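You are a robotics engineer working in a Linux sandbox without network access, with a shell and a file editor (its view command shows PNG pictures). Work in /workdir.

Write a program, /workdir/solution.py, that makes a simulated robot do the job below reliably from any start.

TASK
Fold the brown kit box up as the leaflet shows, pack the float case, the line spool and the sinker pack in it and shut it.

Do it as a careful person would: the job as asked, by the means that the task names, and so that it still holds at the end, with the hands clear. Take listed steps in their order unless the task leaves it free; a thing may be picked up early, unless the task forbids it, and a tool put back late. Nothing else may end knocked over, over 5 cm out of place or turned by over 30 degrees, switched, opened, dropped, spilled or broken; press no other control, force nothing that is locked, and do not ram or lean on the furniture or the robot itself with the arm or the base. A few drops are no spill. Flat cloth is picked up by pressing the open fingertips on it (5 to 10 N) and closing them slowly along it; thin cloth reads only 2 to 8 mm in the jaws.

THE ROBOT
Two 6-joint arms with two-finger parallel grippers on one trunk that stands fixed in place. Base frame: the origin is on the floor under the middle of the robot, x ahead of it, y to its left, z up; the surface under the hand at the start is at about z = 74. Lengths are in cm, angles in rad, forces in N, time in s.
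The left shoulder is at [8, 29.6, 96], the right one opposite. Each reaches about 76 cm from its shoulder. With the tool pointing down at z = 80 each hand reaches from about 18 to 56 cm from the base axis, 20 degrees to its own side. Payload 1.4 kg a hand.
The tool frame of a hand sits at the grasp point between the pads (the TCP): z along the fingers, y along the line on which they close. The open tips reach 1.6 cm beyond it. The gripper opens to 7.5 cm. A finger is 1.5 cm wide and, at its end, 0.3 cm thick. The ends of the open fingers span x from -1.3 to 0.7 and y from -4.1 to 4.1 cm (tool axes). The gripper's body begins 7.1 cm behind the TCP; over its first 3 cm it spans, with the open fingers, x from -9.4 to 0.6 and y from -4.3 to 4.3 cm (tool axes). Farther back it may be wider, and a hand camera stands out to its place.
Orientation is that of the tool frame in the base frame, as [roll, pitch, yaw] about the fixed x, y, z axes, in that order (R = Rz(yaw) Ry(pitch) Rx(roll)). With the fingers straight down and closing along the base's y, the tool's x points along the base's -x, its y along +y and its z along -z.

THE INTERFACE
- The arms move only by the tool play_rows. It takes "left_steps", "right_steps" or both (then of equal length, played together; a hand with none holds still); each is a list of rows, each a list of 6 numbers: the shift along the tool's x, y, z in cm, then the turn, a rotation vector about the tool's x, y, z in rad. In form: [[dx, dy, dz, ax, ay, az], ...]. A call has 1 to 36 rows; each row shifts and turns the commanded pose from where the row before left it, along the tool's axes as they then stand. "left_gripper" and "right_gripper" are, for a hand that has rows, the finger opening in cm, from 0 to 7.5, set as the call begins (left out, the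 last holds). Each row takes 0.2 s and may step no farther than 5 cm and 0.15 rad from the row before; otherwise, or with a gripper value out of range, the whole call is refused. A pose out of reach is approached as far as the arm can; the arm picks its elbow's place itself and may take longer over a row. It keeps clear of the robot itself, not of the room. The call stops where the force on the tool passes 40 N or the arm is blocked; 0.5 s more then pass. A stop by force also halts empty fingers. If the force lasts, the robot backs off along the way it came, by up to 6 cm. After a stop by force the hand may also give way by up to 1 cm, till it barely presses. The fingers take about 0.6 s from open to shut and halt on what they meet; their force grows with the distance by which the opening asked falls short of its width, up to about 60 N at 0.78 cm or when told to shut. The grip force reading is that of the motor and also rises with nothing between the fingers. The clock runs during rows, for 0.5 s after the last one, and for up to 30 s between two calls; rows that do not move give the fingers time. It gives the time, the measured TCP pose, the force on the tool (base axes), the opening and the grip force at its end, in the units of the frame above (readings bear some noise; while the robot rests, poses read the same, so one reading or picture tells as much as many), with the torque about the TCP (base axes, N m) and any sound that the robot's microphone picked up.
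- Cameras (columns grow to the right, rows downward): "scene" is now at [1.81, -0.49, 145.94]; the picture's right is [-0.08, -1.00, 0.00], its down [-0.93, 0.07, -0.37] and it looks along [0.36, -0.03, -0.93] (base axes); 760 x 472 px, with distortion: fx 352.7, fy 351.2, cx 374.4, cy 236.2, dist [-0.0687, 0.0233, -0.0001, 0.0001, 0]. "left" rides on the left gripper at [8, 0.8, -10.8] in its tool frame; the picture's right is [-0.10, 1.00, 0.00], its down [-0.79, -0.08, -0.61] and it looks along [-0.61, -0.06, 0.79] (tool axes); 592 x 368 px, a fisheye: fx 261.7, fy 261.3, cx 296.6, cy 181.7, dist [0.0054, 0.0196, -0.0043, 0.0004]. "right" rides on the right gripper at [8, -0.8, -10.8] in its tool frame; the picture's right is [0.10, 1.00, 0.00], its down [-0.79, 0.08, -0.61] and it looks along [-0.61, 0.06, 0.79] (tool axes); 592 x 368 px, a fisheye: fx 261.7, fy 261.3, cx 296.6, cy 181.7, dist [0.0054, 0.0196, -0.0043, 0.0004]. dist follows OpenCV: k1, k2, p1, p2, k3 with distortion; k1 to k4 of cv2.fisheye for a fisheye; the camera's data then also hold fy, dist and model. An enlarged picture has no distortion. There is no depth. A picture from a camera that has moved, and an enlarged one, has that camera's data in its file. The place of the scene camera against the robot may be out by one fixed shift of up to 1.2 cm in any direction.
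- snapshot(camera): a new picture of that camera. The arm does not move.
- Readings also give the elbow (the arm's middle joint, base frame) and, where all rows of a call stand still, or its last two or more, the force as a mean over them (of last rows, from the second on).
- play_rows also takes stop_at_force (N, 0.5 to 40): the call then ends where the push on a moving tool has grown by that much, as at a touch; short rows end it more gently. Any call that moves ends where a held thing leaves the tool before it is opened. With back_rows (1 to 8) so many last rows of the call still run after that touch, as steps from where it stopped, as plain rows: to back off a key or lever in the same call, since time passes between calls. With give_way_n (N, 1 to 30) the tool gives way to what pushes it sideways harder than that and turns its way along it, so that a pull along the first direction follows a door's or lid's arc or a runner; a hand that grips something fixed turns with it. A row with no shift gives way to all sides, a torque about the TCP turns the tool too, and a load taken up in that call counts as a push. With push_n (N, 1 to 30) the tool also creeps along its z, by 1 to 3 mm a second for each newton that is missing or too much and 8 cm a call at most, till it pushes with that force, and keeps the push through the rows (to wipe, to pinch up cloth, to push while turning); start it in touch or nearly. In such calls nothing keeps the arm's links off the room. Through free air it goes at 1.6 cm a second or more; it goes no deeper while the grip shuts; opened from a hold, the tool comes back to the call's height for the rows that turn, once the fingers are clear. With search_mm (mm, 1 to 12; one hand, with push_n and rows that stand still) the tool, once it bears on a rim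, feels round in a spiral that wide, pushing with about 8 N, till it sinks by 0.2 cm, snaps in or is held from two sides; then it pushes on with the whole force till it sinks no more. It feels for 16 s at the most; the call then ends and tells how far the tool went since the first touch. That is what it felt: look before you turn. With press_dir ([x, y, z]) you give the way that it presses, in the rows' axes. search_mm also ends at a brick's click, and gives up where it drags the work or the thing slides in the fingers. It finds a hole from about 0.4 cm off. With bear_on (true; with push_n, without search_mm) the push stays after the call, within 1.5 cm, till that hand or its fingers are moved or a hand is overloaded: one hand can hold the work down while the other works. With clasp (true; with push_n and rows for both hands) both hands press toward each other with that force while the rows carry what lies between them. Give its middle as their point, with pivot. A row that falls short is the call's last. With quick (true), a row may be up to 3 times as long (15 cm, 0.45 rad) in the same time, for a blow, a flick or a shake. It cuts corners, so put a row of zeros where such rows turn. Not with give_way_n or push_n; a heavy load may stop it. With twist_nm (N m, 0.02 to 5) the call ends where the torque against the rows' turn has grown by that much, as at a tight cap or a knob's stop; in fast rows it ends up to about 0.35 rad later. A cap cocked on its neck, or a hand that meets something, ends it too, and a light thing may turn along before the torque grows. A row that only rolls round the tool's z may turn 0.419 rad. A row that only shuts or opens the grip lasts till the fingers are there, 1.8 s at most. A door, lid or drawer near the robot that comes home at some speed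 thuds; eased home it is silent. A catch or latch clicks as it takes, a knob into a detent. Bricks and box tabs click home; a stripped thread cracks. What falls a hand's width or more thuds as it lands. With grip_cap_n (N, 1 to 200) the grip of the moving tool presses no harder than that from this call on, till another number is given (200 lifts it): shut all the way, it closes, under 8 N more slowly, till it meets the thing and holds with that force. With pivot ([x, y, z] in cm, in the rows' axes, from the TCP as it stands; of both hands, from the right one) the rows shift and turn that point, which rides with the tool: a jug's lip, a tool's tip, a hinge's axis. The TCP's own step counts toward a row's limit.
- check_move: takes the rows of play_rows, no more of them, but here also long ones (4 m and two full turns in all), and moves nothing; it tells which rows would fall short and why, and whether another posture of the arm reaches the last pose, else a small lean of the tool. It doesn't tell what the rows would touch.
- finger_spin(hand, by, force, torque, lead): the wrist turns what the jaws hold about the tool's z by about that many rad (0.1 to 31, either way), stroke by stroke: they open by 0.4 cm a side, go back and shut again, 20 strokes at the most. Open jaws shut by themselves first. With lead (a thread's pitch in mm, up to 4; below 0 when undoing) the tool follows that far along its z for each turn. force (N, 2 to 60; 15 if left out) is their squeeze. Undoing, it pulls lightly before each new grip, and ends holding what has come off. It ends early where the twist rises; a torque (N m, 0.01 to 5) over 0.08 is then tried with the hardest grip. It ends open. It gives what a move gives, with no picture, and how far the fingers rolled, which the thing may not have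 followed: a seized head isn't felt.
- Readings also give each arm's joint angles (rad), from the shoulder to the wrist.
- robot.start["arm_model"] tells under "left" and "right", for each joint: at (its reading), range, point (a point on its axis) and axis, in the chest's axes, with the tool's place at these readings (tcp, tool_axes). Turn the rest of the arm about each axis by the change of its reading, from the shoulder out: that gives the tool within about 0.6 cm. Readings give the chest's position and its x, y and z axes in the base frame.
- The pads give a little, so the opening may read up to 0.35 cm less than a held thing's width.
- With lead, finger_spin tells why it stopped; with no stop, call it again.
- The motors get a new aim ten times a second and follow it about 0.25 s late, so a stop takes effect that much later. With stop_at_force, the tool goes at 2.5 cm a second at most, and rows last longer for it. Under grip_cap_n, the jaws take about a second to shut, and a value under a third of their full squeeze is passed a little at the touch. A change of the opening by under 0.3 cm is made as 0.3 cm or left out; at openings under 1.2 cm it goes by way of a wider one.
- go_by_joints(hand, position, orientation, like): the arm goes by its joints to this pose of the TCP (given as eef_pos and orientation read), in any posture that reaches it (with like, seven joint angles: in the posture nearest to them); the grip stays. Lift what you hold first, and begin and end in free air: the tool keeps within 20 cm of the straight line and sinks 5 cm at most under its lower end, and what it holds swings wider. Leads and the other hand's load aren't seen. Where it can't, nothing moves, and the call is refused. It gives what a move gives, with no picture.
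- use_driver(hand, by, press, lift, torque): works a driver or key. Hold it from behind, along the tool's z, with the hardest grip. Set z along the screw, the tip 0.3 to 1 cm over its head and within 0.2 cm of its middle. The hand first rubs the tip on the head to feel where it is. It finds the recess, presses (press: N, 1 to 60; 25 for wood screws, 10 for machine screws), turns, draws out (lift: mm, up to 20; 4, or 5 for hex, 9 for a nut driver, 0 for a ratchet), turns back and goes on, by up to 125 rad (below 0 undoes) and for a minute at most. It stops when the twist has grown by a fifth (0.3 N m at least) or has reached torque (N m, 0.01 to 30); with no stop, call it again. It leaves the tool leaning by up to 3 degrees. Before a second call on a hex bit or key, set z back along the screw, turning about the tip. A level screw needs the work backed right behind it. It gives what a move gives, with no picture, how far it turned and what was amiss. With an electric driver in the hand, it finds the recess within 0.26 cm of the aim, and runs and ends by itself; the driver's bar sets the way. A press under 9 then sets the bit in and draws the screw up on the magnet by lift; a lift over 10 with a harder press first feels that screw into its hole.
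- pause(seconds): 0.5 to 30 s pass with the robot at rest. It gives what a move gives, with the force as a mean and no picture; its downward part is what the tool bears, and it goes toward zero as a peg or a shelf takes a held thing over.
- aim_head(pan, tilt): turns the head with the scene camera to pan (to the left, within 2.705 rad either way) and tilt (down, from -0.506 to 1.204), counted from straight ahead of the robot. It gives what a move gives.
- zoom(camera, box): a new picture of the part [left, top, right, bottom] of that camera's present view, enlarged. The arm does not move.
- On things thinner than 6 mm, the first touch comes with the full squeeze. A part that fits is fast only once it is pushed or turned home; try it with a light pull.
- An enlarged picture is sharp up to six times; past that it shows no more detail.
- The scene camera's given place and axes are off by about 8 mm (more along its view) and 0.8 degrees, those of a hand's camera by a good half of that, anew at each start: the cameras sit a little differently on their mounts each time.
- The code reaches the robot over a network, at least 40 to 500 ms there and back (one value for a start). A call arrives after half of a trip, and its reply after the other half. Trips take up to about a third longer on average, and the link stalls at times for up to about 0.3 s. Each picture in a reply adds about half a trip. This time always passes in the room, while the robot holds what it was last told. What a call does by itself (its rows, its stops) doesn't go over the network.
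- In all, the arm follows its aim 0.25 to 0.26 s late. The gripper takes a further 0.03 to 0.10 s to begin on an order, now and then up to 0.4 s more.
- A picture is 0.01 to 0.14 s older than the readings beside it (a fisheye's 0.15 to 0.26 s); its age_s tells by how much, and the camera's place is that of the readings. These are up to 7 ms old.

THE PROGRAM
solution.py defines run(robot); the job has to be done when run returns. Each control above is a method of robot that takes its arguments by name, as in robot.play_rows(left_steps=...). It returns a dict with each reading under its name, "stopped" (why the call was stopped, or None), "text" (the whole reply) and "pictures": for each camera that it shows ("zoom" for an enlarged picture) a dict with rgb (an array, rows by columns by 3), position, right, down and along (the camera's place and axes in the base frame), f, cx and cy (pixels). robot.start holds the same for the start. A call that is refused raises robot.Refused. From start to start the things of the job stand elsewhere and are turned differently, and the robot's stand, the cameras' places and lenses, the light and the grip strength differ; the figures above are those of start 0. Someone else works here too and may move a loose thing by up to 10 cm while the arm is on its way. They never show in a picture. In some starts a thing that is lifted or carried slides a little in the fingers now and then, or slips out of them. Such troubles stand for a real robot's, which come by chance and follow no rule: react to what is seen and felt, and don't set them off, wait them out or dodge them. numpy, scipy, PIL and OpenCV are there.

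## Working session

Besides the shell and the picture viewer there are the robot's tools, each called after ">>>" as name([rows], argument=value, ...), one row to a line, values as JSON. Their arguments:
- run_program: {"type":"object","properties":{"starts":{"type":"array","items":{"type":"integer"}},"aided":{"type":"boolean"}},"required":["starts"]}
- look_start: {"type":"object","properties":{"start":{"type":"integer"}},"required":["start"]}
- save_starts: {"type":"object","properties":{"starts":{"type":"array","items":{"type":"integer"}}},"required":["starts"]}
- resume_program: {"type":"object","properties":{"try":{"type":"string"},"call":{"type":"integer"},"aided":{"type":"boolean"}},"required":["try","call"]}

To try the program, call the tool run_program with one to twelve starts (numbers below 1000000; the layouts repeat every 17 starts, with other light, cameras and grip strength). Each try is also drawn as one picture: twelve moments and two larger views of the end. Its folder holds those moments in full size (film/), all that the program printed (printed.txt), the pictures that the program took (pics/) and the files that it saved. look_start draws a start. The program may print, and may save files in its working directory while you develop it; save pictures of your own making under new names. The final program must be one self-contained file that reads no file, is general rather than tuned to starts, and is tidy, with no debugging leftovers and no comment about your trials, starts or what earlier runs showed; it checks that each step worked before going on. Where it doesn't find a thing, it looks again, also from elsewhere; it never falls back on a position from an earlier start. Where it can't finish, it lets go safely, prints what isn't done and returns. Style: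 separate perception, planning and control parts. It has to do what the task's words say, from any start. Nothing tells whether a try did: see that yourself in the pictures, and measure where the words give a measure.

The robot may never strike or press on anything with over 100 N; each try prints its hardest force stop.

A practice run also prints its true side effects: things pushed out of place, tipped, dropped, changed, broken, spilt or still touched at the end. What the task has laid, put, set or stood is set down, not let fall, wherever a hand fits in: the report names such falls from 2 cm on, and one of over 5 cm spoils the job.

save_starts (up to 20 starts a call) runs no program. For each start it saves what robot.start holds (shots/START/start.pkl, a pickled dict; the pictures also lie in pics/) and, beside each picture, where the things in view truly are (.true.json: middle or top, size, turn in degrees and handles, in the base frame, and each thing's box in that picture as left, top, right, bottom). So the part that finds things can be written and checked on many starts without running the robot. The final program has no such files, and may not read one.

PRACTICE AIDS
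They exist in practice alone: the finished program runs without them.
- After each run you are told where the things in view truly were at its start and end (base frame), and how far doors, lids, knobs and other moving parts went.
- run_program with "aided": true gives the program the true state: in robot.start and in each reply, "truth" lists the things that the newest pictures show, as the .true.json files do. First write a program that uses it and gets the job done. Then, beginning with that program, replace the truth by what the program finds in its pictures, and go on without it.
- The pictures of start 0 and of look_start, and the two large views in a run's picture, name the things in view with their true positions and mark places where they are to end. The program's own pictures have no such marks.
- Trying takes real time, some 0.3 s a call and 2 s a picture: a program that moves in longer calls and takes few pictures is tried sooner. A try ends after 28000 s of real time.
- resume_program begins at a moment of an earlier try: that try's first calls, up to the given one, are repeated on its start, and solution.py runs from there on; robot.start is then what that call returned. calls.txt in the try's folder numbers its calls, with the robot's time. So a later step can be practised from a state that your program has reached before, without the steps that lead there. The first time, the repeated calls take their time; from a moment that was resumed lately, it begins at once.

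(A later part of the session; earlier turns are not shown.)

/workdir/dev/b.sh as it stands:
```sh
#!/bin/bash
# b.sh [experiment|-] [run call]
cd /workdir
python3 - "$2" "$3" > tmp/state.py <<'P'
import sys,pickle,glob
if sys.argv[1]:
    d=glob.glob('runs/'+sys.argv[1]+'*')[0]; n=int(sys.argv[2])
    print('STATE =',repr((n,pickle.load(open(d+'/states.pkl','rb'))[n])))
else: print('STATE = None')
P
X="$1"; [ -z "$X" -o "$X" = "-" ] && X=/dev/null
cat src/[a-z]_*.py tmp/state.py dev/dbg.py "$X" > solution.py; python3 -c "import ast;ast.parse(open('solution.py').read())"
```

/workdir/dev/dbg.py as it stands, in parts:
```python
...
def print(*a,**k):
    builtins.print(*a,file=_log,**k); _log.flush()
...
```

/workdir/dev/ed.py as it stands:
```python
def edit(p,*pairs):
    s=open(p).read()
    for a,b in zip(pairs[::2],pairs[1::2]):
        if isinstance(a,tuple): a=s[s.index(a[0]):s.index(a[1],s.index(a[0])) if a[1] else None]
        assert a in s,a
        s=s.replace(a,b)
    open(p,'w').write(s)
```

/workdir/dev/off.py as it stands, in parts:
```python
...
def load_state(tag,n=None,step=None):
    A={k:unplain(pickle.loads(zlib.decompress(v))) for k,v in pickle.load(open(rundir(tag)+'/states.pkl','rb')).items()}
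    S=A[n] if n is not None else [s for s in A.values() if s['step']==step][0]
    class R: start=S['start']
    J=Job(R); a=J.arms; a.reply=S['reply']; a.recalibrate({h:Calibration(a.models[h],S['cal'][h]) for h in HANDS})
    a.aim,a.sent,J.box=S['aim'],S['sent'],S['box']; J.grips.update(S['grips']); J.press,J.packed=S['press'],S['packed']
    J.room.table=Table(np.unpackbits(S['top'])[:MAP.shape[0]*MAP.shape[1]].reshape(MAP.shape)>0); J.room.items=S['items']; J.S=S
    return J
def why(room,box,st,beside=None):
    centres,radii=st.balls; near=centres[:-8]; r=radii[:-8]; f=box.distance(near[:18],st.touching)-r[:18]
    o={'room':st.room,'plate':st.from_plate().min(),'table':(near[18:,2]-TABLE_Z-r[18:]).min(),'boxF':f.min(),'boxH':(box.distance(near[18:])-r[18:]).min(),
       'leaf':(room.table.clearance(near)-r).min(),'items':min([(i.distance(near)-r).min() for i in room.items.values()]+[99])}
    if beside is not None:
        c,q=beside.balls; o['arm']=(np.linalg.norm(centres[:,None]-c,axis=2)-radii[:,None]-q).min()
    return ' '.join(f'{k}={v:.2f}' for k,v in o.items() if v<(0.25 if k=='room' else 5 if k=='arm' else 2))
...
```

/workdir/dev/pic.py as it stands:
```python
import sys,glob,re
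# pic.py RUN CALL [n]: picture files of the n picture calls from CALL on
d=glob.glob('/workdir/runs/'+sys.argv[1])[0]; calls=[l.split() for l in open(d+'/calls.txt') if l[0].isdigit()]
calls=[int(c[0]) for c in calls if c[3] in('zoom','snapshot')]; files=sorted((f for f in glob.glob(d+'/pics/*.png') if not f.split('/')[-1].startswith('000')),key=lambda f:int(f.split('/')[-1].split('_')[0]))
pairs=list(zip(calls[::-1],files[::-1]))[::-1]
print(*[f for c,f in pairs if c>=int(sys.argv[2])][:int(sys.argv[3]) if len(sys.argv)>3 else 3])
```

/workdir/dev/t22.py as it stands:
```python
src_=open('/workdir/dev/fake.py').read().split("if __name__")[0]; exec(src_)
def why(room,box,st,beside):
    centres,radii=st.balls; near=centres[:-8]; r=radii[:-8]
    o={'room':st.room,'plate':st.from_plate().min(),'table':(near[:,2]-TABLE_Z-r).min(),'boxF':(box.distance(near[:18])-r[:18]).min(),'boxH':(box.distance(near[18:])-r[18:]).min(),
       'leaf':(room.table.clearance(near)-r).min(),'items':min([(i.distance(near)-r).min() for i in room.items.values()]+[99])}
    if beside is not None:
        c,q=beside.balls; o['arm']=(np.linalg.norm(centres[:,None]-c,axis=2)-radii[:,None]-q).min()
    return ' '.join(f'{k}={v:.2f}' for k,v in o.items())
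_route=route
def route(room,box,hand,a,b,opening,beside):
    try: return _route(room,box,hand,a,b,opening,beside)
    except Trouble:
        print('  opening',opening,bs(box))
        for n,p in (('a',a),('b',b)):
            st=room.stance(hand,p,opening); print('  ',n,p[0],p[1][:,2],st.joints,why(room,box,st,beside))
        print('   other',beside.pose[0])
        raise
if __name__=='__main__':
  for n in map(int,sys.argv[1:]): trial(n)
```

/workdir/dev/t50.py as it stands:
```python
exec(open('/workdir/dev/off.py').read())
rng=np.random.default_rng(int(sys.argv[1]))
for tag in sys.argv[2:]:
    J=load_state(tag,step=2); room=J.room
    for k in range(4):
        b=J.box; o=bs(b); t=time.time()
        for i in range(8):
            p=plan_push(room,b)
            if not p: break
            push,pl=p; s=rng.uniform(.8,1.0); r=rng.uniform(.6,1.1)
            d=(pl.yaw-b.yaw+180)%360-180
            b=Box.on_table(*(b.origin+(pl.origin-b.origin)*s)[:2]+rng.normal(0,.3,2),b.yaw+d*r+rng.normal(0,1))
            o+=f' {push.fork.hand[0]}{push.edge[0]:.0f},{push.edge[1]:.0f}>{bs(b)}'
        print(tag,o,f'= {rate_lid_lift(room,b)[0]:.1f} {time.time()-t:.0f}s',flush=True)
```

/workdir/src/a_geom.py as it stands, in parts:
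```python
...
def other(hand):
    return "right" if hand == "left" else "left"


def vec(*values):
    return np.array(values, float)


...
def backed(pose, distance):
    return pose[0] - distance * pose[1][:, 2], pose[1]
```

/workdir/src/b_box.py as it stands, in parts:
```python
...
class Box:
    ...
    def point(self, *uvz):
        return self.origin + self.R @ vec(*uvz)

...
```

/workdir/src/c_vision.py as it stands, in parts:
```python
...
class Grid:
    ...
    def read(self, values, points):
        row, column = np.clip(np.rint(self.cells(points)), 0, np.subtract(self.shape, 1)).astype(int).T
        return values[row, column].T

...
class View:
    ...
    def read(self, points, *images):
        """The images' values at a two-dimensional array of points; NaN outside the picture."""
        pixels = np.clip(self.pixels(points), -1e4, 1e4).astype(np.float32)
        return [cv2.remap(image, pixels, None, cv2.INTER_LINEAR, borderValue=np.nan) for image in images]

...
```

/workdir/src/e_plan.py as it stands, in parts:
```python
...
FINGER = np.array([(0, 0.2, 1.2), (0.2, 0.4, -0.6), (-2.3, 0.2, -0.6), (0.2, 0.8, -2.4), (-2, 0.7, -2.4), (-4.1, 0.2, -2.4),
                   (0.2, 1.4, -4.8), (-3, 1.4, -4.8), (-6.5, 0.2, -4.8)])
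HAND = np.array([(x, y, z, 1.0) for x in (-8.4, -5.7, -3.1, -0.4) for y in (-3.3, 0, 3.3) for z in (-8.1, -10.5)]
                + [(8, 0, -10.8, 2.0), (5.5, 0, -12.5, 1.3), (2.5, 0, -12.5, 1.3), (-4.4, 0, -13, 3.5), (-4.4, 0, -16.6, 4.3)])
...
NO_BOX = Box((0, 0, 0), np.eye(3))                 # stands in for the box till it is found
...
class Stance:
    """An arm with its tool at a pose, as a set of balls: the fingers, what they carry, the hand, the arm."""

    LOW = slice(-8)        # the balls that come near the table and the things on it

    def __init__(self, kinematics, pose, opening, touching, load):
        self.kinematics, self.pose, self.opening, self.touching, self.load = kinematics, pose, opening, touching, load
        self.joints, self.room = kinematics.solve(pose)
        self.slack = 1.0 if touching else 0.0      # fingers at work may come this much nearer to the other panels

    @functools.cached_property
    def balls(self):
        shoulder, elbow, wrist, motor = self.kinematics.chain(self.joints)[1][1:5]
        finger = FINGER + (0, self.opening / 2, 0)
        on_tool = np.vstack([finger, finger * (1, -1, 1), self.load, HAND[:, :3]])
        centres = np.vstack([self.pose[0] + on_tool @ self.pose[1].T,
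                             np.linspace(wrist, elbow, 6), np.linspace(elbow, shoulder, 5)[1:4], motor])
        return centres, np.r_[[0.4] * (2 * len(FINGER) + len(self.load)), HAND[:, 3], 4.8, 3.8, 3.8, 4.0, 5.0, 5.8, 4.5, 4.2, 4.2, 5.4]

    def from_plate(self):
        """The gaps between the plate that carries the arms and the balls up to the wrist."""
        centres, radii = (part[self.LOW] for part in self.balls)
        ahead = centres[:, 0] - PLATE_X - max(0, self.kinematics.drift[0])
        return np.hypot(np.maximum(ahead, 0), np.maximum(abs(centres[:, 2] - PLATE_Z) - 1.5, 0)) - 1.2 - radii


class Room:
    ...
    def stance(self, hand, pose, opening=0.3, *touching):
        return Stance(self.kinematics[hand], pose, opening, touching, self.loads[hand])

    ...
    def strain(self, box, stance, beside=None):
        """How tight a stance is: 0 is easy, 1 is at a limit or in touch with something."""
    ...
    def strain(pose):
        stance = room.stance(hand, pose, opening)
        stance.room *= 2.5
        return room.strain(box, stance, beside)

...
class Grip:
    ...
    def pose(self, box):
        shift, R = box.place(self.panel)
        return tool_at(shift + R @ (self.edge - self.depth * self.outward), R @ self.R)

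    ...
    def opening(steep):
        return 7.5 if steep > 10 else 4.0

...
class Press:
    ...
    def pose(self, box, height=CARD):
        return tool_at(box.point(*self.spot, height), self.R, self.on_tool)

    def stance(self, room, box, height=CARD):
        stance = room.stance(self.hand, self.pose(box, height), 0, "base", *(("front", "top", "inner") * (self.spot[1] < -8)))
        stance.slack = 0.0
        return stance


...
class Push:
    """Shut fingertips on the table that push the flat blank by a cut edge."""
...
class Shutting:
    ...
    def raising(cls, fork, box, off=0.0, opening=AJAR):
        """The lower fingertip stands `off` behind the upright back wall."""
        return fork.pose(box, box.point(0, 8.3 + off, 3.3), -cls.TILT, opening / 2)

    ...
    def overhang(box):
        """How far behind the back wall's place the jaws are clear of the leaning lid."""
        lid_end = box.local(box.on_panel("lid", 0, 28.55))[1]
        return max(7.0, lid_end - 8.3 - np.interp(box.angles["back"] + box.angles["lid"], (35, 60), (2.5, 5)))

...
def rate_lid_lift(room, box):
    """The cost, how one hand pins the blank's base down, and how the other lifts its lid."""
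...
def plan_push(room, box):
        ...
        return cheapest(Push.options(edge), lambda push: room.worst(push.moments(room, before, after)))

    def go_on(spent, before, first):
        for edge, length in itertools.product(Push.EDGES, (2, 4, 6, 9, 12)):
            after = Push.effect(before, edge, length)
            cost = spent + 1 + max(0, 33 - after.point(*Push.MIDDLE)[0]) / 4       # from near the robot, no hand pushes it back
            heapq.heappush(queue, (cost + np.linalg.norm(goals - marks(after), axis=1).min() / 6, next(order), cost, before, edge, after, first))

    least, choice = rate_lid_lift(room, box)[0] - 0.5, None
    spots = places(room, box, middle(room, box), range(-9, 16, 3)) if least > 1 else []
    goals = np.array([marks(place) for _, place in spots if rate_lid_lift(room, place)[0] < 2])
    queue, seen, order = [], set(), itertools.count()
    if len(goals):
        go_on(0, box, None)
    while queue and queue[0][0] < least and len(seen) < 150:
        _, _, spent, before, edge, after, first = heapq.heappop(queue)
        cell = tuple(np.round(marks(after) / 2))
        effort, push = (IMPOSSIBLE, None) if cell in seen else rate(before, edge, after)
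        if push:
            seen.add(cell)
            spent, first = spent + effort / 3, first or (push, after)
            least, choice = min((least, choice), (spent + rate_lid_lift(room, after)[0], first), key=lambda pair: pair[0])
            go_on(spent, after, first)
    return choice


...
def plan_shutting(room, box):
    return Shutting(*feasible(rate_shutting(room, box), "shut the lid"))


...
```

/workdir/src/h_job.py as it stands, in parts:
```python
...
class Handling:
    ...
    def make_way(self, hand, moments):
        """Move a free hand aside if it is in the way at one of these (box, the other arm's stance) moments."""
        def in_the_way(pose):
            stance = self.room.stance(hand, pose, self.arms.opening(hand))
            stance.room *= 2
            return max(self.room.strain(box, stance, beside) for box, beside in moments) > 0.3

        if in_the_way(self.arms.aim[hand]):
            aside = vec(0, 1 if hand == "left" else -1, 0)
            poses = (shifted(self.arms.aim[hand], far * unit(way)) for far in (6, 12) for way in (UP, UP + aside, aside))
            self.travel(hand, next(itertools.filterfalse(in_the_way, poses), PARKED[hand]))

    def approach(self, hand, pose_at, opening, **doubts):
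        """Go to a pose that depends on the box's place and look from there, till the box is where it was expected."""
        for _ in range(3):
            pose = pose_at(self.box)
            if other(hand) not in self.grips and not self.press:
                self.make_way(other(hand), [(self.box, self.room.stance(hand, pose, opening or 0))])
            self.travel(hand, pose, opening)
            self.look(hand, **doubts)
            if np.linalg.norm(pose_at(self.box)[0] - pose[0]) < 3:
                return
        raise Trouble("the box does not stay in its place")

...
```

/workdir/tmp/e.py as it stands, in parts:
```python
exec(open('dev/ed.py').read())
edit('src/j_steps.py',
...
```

```bash
cd /workdir && python3 - <<'P'
exec(open('dev/ed.py').read())
edit('src/e_plan.py',
'cost = spent + 1 + max(0, 33 - after.point(*Push.MIDDLE)[0]) / 4       #','cost = spent + 0.4 + max(0, 31 - after.point(*Push.MIDDLE)[0]) / 8     #',
'.min() / 6, next(order)','.min() / 12, next(order)',
'rate_lid_lift(room, box)[0] - 0.5, None','rate_lid_lift(room, box)[0] - 0.3, None',
'if rate_lid_lift(room, place)[0] < 2])','if rate_lid_lift(room, place)[0] < 1.3])',
'spent + effort / 3, first or','spent + effort / 5, first or')
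P
export OMP_NUM_THREADS=1; (timeout 500 python3 dev/t50.py 1 070_start14 070_start0 > tmp/o1 2>&1 &  timeout 500 python3 dev/t50.py 2 068_start9 068_start16 > tmp/o2 2>&1; wait); cat tmp/o1 tmp/o2
```

```text
070_start14 (37,13,149) r-5,33>(40,20,159) l5,-19>(36,11,170) = 1.1 8s
070_start14 (37,13,149) r-5,33>(40,20,156) l5,-19>(35,11,163) r-5,33>(37,17,164) l-14,-10>(34,17,170) l5,-19>(32,11,179) = 0.3 14s
070_start14 (37,13,149) r-5,33>(39,19,157) l5,-19>(36,12,164) r-5,33>(36,17,170) l5,-19>(35,9,177) = 0.2 16s
070_start14 (37,13,149) r-5,33>(40,20,157) l5,-19>(36,12,168) l-14,-10>(31,12,182) = 0.2 10s
070_start0 (32,10,207) r5,33>(30,15,201) = 0.3 1s
070_start0 (32,10,207) r5,33>(30,15,200) = 0.3 1s
070_start0 (32,10,207) r5,33>(30,15,202) = 0.4 1s
070_start0 (32,10,207) r5,33>(30,16,203) = 0.6 1s
068_start9 (33,15,162) l5,-19>(31,11,166) r-5,33>(32,16,169) l5,-19>(30,6,177) = 0.9 18s
068_start9 (33,15,162) l5,-19>(31,12,165) r-5,33>(32,17,168) l5,-19>(29,5,176) r-5,33>(29,12,185) = 0.3 21s
068_start9 (33,15,162) l5,-19>(32,11,164) r-5,33>(32,16,169) l5,-19>(31,6,179) = 0.6 18s
068_start9 (33,15,162) l5,-19>(31,12,165) r-5,33>(32,15,167) l5,-19>(30,6,175) r-5,33>(28,16,184) = 0.9 27s
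068_start16 (46,18,210) l-14,6>(35,12,210) = 1.0 5s
068_start16 (46,18,210) l-14,6>(36,12,211) = 1.0 5s
068_start16 (46,18,210) l-14,6>(37,13,210) = 1.0 5s
068_start16 (46,18,210) l-14,6>(37,14,210) = 1.3 5s
```

```bash
cd /workdir && awk '/^== 19/{p=1} p' runs/070_start12/log.txt | head -8 | cut -c1-150; echo; awk '/^== 16/{p=1} p' runs/070_start15/log.txt | head -22 | cut -c1-130; echo;  awk '/^== 1 /{p=1} p' runs/070_start14/log.txt | head -16 | cut -c1-130
```

```text
== 19 shut the lid #348 688s (38.9,2.9,180) F=90 T=81 I=98 B=29 L=18 fl=72 s+=91 w+=94 fe+=90 be+=92 s-=89 w-=95 fe-=90 be-=92 B[38.8 2.7]180
  #349 695s r26[-0.4 18.9 4.5] F[0 -0 1] w2.9/0 
 look #352 mis0 err [0.0 0.0 0.0][-0 0 0]  | prior [-0.1 -0.2 0.0][0 0 0] 
  #353 698s r4[-0.8 22.8 5.7] F[-1 0 -1] w2.9/0  the right forearm leant on something, up to 10 N
!! 353 stopped in row 4 (right hand): the arm was blocked; the commanded pose is now the measured one [0 -0 1] [-1 0 1]
trouble: stopped in row 4 (right hand): the arm was blocked; the commanded pose is now the measured one
  #354 699s r1[-0.8 22.8 5.8] F[-0 -0 -0] w4.5/0 
  #355 700s r3[-0.7 26.8 7.6] F[-1 1 -0] w4.5/0 

== 16 pack the float case #301 577s (38.9,-3.0,0) F=90 T=80 I=99 B=30 L=18 fl=72 s+=89 w+=94 fe+=90 be+=92 s-=91 w-=93 fe-=90 be-=
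  item #302 float  0.69 True [40.7 35.5] 351 true [40.7 35.2 74.9] -9.0
  item #302 line s 0.14 False true [57.0 37.2 74.8] -108.0
  item #303 line s 0.59 False true [57.0 37.2 74.8] -108.0
  item #303 sinker 0.84 True [45.4 -33.0] 99 true [45.0 -32.9 74.9] -81.0
  #304 582s r12[-14.5 -38.9 24.6] F[-2 -1 -1] w3.0/0 
  #305 586s l14[1.5 38.6 7.5] F[0 0 -0] w7.5/0 
  item #306 float  0.44 True [40.5 35.3] 351 true [40.7 35.2 74.9] -9.0
  #307 589s l7[1.5 38.4 0.6] F[0 0 0] w7.5/0 
  #308 592s l1[1.4 38.4 0.4] F[-0 -1 -1] w4.1/22 
  #309 593s l4[1.4 38.3 4.4] F[0 -0 0] w4.1/22 
  #310 599s l23[0.2 3.6 7.7] F[0 1 -0] w3.0/0  heard: thud
!! 310 stopped in row 23 (left hand): the held thing left the tool; the commanded pose is now the measured one [-0 -1 0] [0 1 -0]
  #311 600s r2[-14.5 -39.0 24.5] F[-1 -0 0] w3.0/0 
  #312 601s l1[0.0 3.6 7.7] F[3 -2 -1] w0.0/44 
 look #315 mis0 err [0.2 -0.0 -0.0][0 0 0]  | prior [0.1 0.0 0.0][0 0 0] 
trouble: the left hand does not hold the float case
  #316 603s l1[-0.0 3.5 7.8] F[0 -0 0] w0.0/44 
  #317 605s l4[-1.1 3.6 12.1] F[-1 1 1] w0.0/44 
  #318 609s l17[-14.8 45.3 24.4] F[0 0 -1] w0.0/43  B[38.8 -3.1]0
 look #321 mis0 err [0.1 -0.0 -0.0][0 0 0] w--5 | prior [0.2 0.0 0.0][0 0 -0] B-14 L-7
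  item #323 float  0.71 True [39.0 0.4] 0 true [38.9 0.3 75.2] 0.0

== 1 make room for folding #42 86s (37.1,13.1,149)  B[37.2 13.1]149
  #43 94s r17[-17.2 31.8 7.4] F[-0 -0 -0] w7.5/0 
  item #44 sinker 0.73 True [35.4 -22.8] 75 true [35.5 -22.8 74.9] -106.0
  #45 96s r7[-16.9 31.9 0.3] F[0 -0 -0] w7.5/0 
  #46 100s r1[-16.9 31.8 0.1] F[0 -0 1] w0.0/27 
trouble: the right hand does not hold the sinker pack
  #47 101s r1[-16.9 31.9 0.1] F[0 -1 -0] w0.0/27 
  #48 103s r3[-16.9 31.7 5.0] F[1 1 -0] w0.0/27 
  #49 107s r19[-16.9 54.2 24.4] F[-1 1 1] w0.0/27 
 look #52 mis2 err [0.0 0.1 0.0][-0 -0 0] I-4 L+5 w++6 | prior [0.2 0.0 0.0][0 0 0] 
  item #53 float  0.71 True [28.3 46.7] 336 true [28.5 46.6 74.9] -23.0
  item #53 line s 0.83 True [48.1 46.7] 0 true [48.3 46.6 74.8] -92.0
  item #53 sinker 0.13 False true [31.1 -30.5 74.9] -105.0
  item #54 sinker 0.86 True [31.0 -30.5] 75 true [31.1 -30.5 74.9] -105.0
== 2 fold side wall +1 #54 107s (37.2,13.1,149)  B[37.2 13.1]149
  #55 113s l10[5.0 -20.8 4.1] F[-1 -0 -0] w0.0/34  B[37.3 13.1]149
```

```bash
cd /workdir && sed -n '/^def sweep/,/^def cheapest/p' src/e_plan.py; grep -n "class Table" -A26 src/c_vision.py; cat > dev/t51.py <<'E'
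exec(open('/workdir/dev/off.py').read())
J=load_state('070_start12',step=19); room,box=J.room,J.box
way=plan_shutting(room,box); print(way.pusher,way.tucker,way.overhang(box))
for back in (0,2,4):
    p=backed(way.raising(way.pusher,box,way.overhang(box)),back); st=room.stance('right',p,2.8)
    print(p[0],st.joints,why(room,box,st),room.strain(box,st)); print(st.balls[0][-10:][[0,2,5,9]])
E
python3 dev/t51.py; grep -c "" runs/070_start12/calls.txt; python3 dev/pic.py 070_start12 350 3; grep -l "leant" runs/0[67]*/log.txt
```

```text
def sweep(kinematics, a, b, step=3.5):
    """Poses from `a` (left out) to `b` along which the joints turn evenly."""
    qa, qb = kinematics.solve(a)[0], kinematics.solve(b)[0]
    n = max(1, int(np.ceil(max(abs(qb - qa).max() / 0.11, np.linalg.norm(b[0] - a[0]) / step))))
    return [kinematics.pose(qa + (qb - qa) * i / n) for i in range(1, n)] + [b]


def route(room, box, hand, a, b, opening, beside):
    """Poses that take a hand from `a` to `b` through free air."""
    kinematics, rng = room.kinematics[hand], np.random.default_rng(0)

    def strain(pose):
        stance = room.stance(hand, pose, opening)
        stance.room *= 2.5
        return room.strain(box, stance, beside)

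    def exits(end):
        """Short straight moves away from an end of the route that are no tighter than the end."""
        limit, found = max(0.5, strain(end) + 0.1), [[]]
        for way in (UP, -end[1][:, 2]):
            line = list(itertools.takewhile(lambda pose: strain(pose) < limit,
                                            (shifted(end, way * 3 * i) for i in range(1, 8))))
            found += [line[:n] for n in (1, 2, 4, 7) if n <= len(line)]
        return found

    def tightness(i, j):
        poses = sweep(kinematics, stops[i], stops[j])[:-1]
        strains = list(itertools.takewhile(lambda value: value < 0.8, (strain(poses[k]) for k in rng.permutation(len(poses)))))
        return max(strains, default=0) if len(strains) == len(poses) else 1

    outs, backs = exits(a), exits(b)
    stops = [([a] + out)[-1] for out in outs] + [([b] + back)[-1] for back in backs]
    ends = np.array([kinematics.solve(pose)[0] for pose in (a, b)])
    detours = [shifted(pose, height * UP) for pose in stops for height in (8, 16)] + [PARKED[hand]]
    detours += [kinematics.pose(rng.dirichlet((1, 1)) @ ends + rng.normal(0, 0.45, 6)) for _ in range(100)]
    stops += [pose for pose in detours if strain(pose) < 0.25][:50]
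    joints, points = np.array([kinematics.solve(pose)[0] for pose in stops]), np.array([pose[0] for pose in stops])
    source, sink = len(stops), len(stops) + 1
    rows = np.full((sink + 1, sink + 1), np.inf)
    rows[:source, :source] = 6 + np.maximum(abs(joints[:, None] - joints).max(2) / 0.11, np.linalg.norm(points[:, None] - points, axis=2) / 3.5)
    rows[source, :len(outs)] = [1 + len(out) for out in outs]
    rows[len(outs):len(outs) + len(backs), sink] = [1 + len(back) for back in backs]
    checked = set()
    for _ in range(600):
        before, way = dijkstra(rows, indices=source, return_predecessors=True)[1], [sink]
        if before[sink] < 0:
            break
        while before[way[0]] != source:
            way.insert(0, before[way[0]])
        legs = list(zip(way, way[1:-1]))
        if checked.issuperset(legs):
            out, back = outs[way[0]], backs[way[-2] - len(outs)]
            return out + [pose for i, j in legs for pose in sweep(kinematics, stops[i], stops[j])] + back[-2::-1] + [b] * bool(back)
        for leg in set(legs) - checked:
            checked.add(leg)
            tight = tightness(*leg)
            rows[leg] += np.inf if tight >= 0.8 else 150 * max(0, tight - 0.35)
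    raise Trouble(f"no free way for the {hand} hand")


def cheapest(options, rate, what=None):
59:class Table:
60-    """The table top: its near edge, the foot of the leaflet at its back, and the lower things that stand there."""
61-
62-    CLUTTER_HEIGHT = 11
63-
64-    def __init__(self, top):
65-        x, y = MAP.points[..., 0], MAP.points[..., 1]
66-        columns = top.sum(0) > 20 * MAP.density
67-        near, far = np.where(top, x, np.inf).min(0), np.where(top, x, -np.inf).max(0)
68-        self.edge, self.back = np.median(near[columns]), np.percentile(far[columns & (abs(y[0] - 5) < 15)], 35)
69-        self.top = top & (x > self.edge + 1)
70-        self.inside, self.from_clutter = MAP.depth(top), MAP.depth(top | (x < self.edge + 25) | ~columns)
71-
72-    def margin(self, points):
73-        """How far points lie inside the free part of the top."""
74-        return MAP.read(self.inside, points)
75-
76-    def clearance(self, points):
77-        """How far points are from the things at the back."""
78-        height = points[:, 2] - TABLE_Z
79-        return np.minimum(self.back - 1 + np.maximum(height, 0) / 5 - points[:, 0],
80-                          np.hypot(MAP.read(self.from_clutter, points), np.maximum(height - self.CLUTTER_HEIGHT, 0)))
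81-
82-
83-# ======================================================================================
84-# Perception: pictures
85-# ======================================================================================
right fork lean 0 facing 1.0 left fork lean 0 facing 1.0 11.311444339458324
[ 39.01 -17.61  79.23] [-0.07  0.86  1.84  0.6   0.44 -0.17] boxF=1.28 0.35978301558848313
[[ 44.56 -32.74  93.55]
 [ 38.17 -32.26 101.35]
 [ 28.6  -31.55 113.05]
 [ 47.32 -32.97  85.64]]
[ 39.01 -19.43  80.07] [-0.12  0.87  1.79  0.75  0.45 -0.28]  0.0
[[ 45.28 -34.7   94.25]
 [ 38.58 -33.87 101.75]
 [ 28.54 -32.63 113.  ]
 [ 47.22 -34.96  86.09]]
[ 39.01 -21.24  80.92] [-0.17  0.87  1.74  0.89  0.46 -0.39]  0.0
[[ 45.92 -36.72  94.88]
 [ 38.95 -35.52 102.08]
 [ 28.5  -33.72 112.87]
 [ 47.08 -36.94  86.58]]
405
/workdir/runs/070_start12/pics/394_zoom.png /workdir/runs/070_start12/pics/395_left.png /workdir/runs/070_start12/pics/396_right.png
runs/064_start14/log.txt
runs/068_start9/log.txt
runs/070_start12/log.txt
```

```bash
cd /workdir && grep -B2 -A2 "leant" runs/068_start9/log.txt | cut -c1-150; ls runs/070_start12/ runs/070_start12/film | head -30 | tr '\n' ' '; ls runs/070_start12/pics | grep png | wc -l; grep -A3 "^== 19" runs/070_start[038]/log.txt runs/070_start15/log.txt -A6 | grep " r[0-9]" | cut -c1-100
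```

```text
== 6 set the box down #192 316s (36.5,3.2,179) F=1 L=10 fl=37 s+=81 w+=1 fe+=85 be+=-1 s-=84 fe-=84 be-=-1 B[36.2 3.0]179
  #193 319s r2[0.5 30.1 3.4] F[0 1 -1] w0.2/57 B=-2 fl=39 B[36.1 3.0]180/1
  #194 320s r2[0.6 30.3 4.1] F[-1 1 -2] w0.2/58 L=13 fl=29 B[36.4 2.6]181/2 the right forearm leant on something, up to 6 N
  #195 321s r1[0.7 30.3 4.9] F[-0 1 -1] w4.0/0 B=-1 L=14 fl=20 B[36.4 2.6]181 the right forearm leant on something, up to 4 N
  #196 322s r3[0.3 33.5 6.8] F[-1 -0 0] w4.0/0 
 look #199 mis0 err [-0.2 -0.1 0.0][0 -0 -0] fl+4 | prior [0.4 -0.4 0.0][0 0 -1] 
runs/070_start12/: cal.pkl calls.txt film film.png log.txt looks.pkl pics printed.txt solution.py states.pkl  runs/070_start12/film: 00_0s.png 01_36s.png 02_70s.png 03_98s.png 04_142s.png 05_204s.png 06_257s.png 07_364s.png 08_504s.png 09_634s.png 10_695s.png 11_782s.png 147
runs/070_start0/log.txt-  #356 711s r27[-0.3 18.0 5.1] F[1 -1 -1] w2.8/0 
runs/070_start0/log.txt-  #360 714s r4[-0.0 22.5 8.7] F[-0 1 1] w2.8/0 
runs/070_start3/log.txt-  #478 795s r28[0.1 17.8 4.6] F[1 -0 0] w2.8/0 
runs/070_start3/log.txt-  #482 797s r4[0.1 22.2 8.8] F[0 0 0] w2.8/0 
runs/070_start8/log.txt-  #351 606s r25[0.5 18.0 4.6] F[1 -1 0] w2.8/0 
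runs/070_start8/log.txt-  #355 607s r4[-0.0 22.3 8.6] F[0 -1 1] w2.8/0 
runs/070_start15/log.txt-  #359 672s r20[0.2 -11.1 4.1] F[-1 1 0] w0.0/44 
runs/070_start15/log.txt-  #363 675s r4[0.1 -8.6 4.0] F[-0 0 1] w0.0/45 
```

View /workdir/runs/070_start12/film.png

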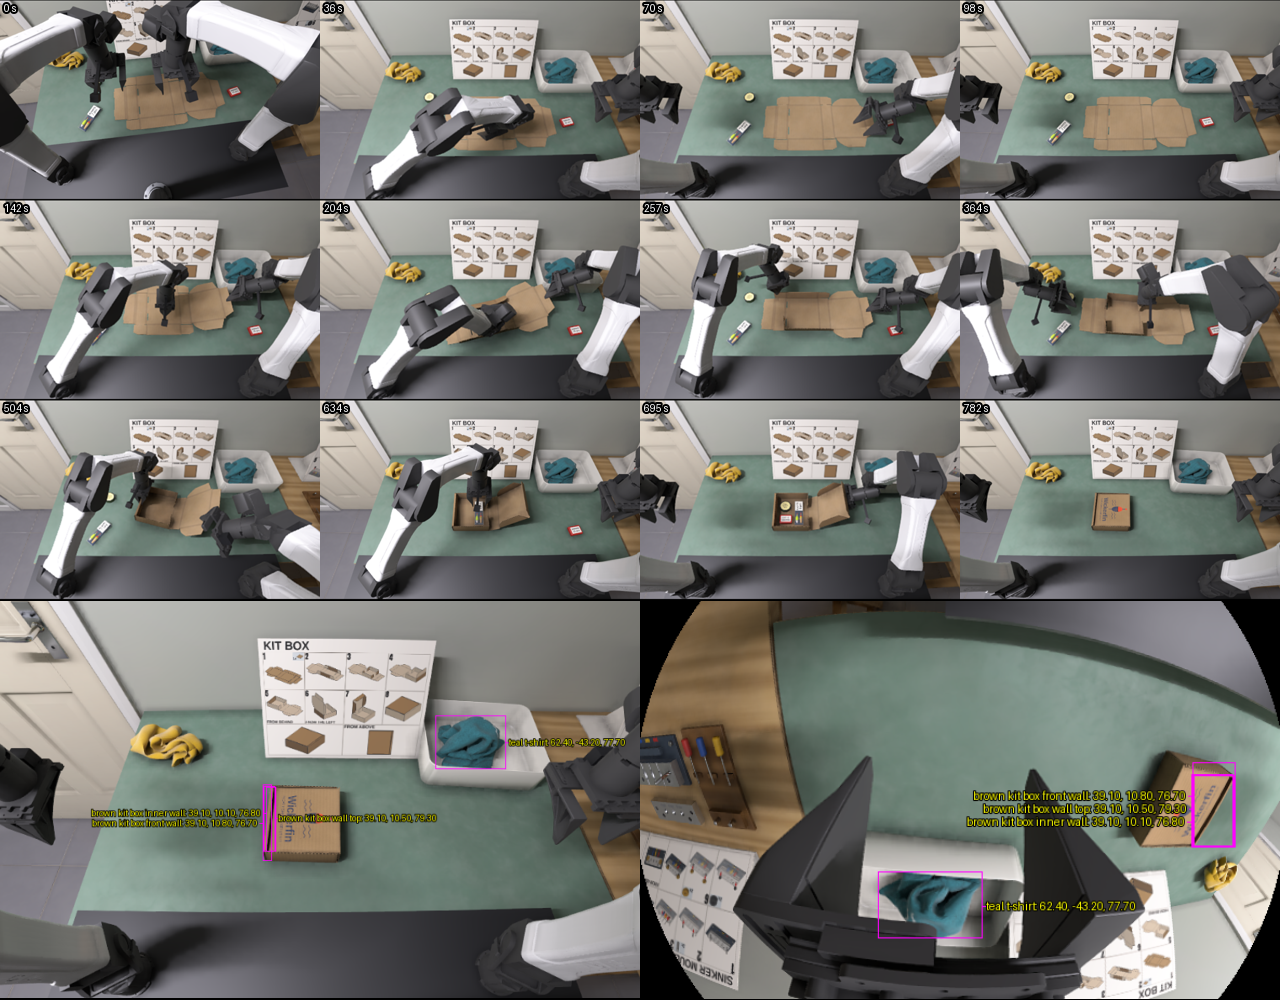

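```bash
cd /workdir && python3 - <<'P'
exec(open('dev/ed.py').read())
edit('src/e_plan.py',
'    LOW = slice(-8)  ','    LOW = slice(-7)  ',
'''        centres = np.vstack([self.pose[0] + on_tool @ self.pose[1].T,
                             np.linspace(wrist, elbow, 6), np.linspace(elbow, shoulder, 5)[1:4], motor])
        return centres, np.r_[[0.4] * (2 * len(FINGER) + len(self.load)), HAND[:, 3], 4.8, 3.8, 3.8, 4.0, 5.0, 5.8, 4.5, 4.2, 4.2, 5.4]''',
'''        centres = np.vstack([self.pose[0] + on_tool @ self.pose[1].T, motor,
                             np.linspace(wrist, elbow, 6), np.linspace(elbow, shoulder, 5)[1:4]])
        return centres, np.r_[[0.4] * (2 * len(FINGER) + len(self.load)), HAND[:, 3], 5.4, 4.8, 3.8, 3.8, 4.0, 5.0, 5.8, 4.5, 4.2, 4.2]''')
edit('src/h_job.py',
('        def in_the_way(pose):','            aside = vec('),
'''        def in_the_way(pose, as_it_is=False):
            stance = self.room.stance(hand, pose, self.arms.opening(hand))
            stance.room *= 2
            least = self.room.strain(NO_BOX, stance) if as_it_is else 0
            return max(self.room.strain(box, stance, beside) for box, beside in moments) > max(0.3, least)

        if in_the_way(self.arms.aim[hand], as_it_is=True):
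''',
'self.make_way(other(hand), [(self.box, self.room.stance(hand, pose, opening or 0))])','self.make_way(other(hand), [(NO_BOX, self.room.stance(hand, pose, opening or 0))])')
P
sed -i 's/near=centres\[:-8\]; r=radii\[:-8\]/near=centres[:-7]; r=radii[:-7]/' dev/off.py dev/t22.py; python3 dev/t51.py | grep -v "^ *\[*\[ *[0-9.]* *-[0-9.]* *[0-9.]*\]\]*$"; cat dev/fake.py | head -70
```

```text
right fork lean 10 facing 1.0 left fork lean 0 facing 1.0 11.311444339458324
[ 39.22 -17.68  79.26] [-0.09  0.74  2.11  0.08  0.44  0.15] boxF=1.31 0.3435513159885193
[ 38.87 -19.46  80.09] [-0.15  0.72  2.08  0.25  0.43  0.03]  0.0
 [ 12.99 -30.95 100.7 ]]
[ 38.53 -21.25  80.92] [-0.2   0.71  2.04  0.41  0.43 -0.1 ]  0.0
 [ 37.19 -36.2   99.6 ]
# runs the whole job on a perfect robot with a perfect belief: checks planning and routes
exec(open('/workdir/dev/off.py').read())
class Robot:
    def __init__(s,n):
        s.start=dict(start(n)); s.state={k:v for k,v in s.start.items()}; s.t=0; s.calls=0
        s.K={h:Kinematics(s.start,h) for h in HANDS}
        s.pose={h:(np.array(s.start[h+'_eef_pos']),Rotation.from_euler('xyz',s.start[h+'_orientation']).as_matrix()) for h in HANDS}
        s.width=0.2
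    def reply(s): s.calls+=1; return {**s.state,'stopped':None,'text':'click'*('lock' in s.J.now),'clock':s.t}
    def pause(s,seconds): s.t+=seconds; return s.reply()
    def play_rows(s,**k):
        for h in HANDS:
            if h+'_steps' in k:
                p,R=s.pose[h]
                for r in k[h+'_steps']:
                    p,R=p+R@r[:3],R@rot(r[3:]); q,room=s.K[h].solve((p,R))
                    if room<-0.02: s.notes.add(f'limit {h[0]}{s.J.now}')
                s.pose[h]=p,R; n=len(k[h+'_steps'])
                s.state[h+'_eef_pos']=p; s.state[h+'_orientation']=Rotation.from_matrix(R).as_euler('xyz'); s.state[h+'_joint angles']=np.insert(q,2,0)
                if h+'_gripper' in k: s.state[h+'_gripper_width']=max(k[h+'_gripper'],s.width)
        s.t+=0.2*n+0.8; return s.reply()
def trial(n,verbose=False,tweak=None):
    R=Robot(n); R.notes=set(); J=R.J=Job(R); _,J.room,J.box=setup(n); J.now='park'
    if tweak: tweak(J)
    J.look=lambda *a,**k:None; J.look_at_item=lambda *a,**k:True; J.locate=lambda *a:None; J.watch_items=lambda:None; J.check_item=lambda *a:None; J.check_fold=lambda *a:None
    _s=J.push_blank; J.push_blank=lambda d,p:(print('  push',d.edge,d.fork,d.tilt,bs(J.box),bs(p)),_s(d,p)); _c=J.clamp; J.clamp=lambda g:(R.notes.add(str(g)),_c(g))
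    _t=J.arms.tip; J.arms.tip=lambda *a:J.box.point(0,33,0) if 'side' in J.now else _t(*a)
    out=[]; t0=time.time()
    try:
        for h in HANDS: J.park(h)
        for what,step in J.steps()[1:]:
            J.now=what; t=time.time(); t1=R.t
            try: step()
            except Trouble as e:
                if 'does not come up' not in str(e): raise
            if what.startswith('make room') and R.t>t1+5: R.notes.add('cleared')
            out.append(f'{bs(J.box)}'+(f'{time.time()-t:.0f}s' if time.time()-t>4 else ''))
        res='ok'
    except Trouble as e:
        res=f'FAIL {J.now}: {e} {bs(J.box)}'
        if verbose: raise
    print(n,res,f'cpu {time.time()-t0:.0f} robot {R.t:.0f}',*sorted(R.notes),*(out if verbose else []),flush=True)
    return J
if __name__=='__main__':
    for n in map(int,sys.argv[1:]): trial(n,len(sys.argv)==2)
```

```bash
cd /workdir && export OMP_NUM_THREADS=1; (timeout 560 python3 dev/t22.py 0 1 2 3 4 5 6 7 8 > tmp/o1 2>&1 &  timeout 560 python3 dev/t22.py 9 10 11 12 13 14 15 16 > tmp/o2 2>&1; wait); cat tmp/o1 tmp/o2 | grep -v "^  push" | sed 's/\(left\|right\) side.*facing -\?1//' | cut -c1-170
```

```text
0 ok cpu 15 robot 574 
1 ok cpu 14 robot 572 
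2 ok cpu 15 robot 586 cleared 
3 ok cpu 18 robot 564 
4 ok cpu 17 robot 567 
5 ok cpu 18 robot 568 
6 ok cpu 13 robot 576 
7 ok cpu 18 robot 573 
8 ok cpu 14 robot 578 
9 ok cpu 30 robot 626 cleared 
10 ok cpu 14 robot 568 
11 ok cpu 13 robot 571 
12 ok cpu 14 robot 563 
13 ok cpu 14 robot 575 
14 ok cpu 25 robot 628 cleared 
15 ok cpu 16 robot 561 
16 ok cpu 21 robot 599 cleared 
```

```bash
cd /workdir && dev/b.sh - && echo built
```

```text
built
```

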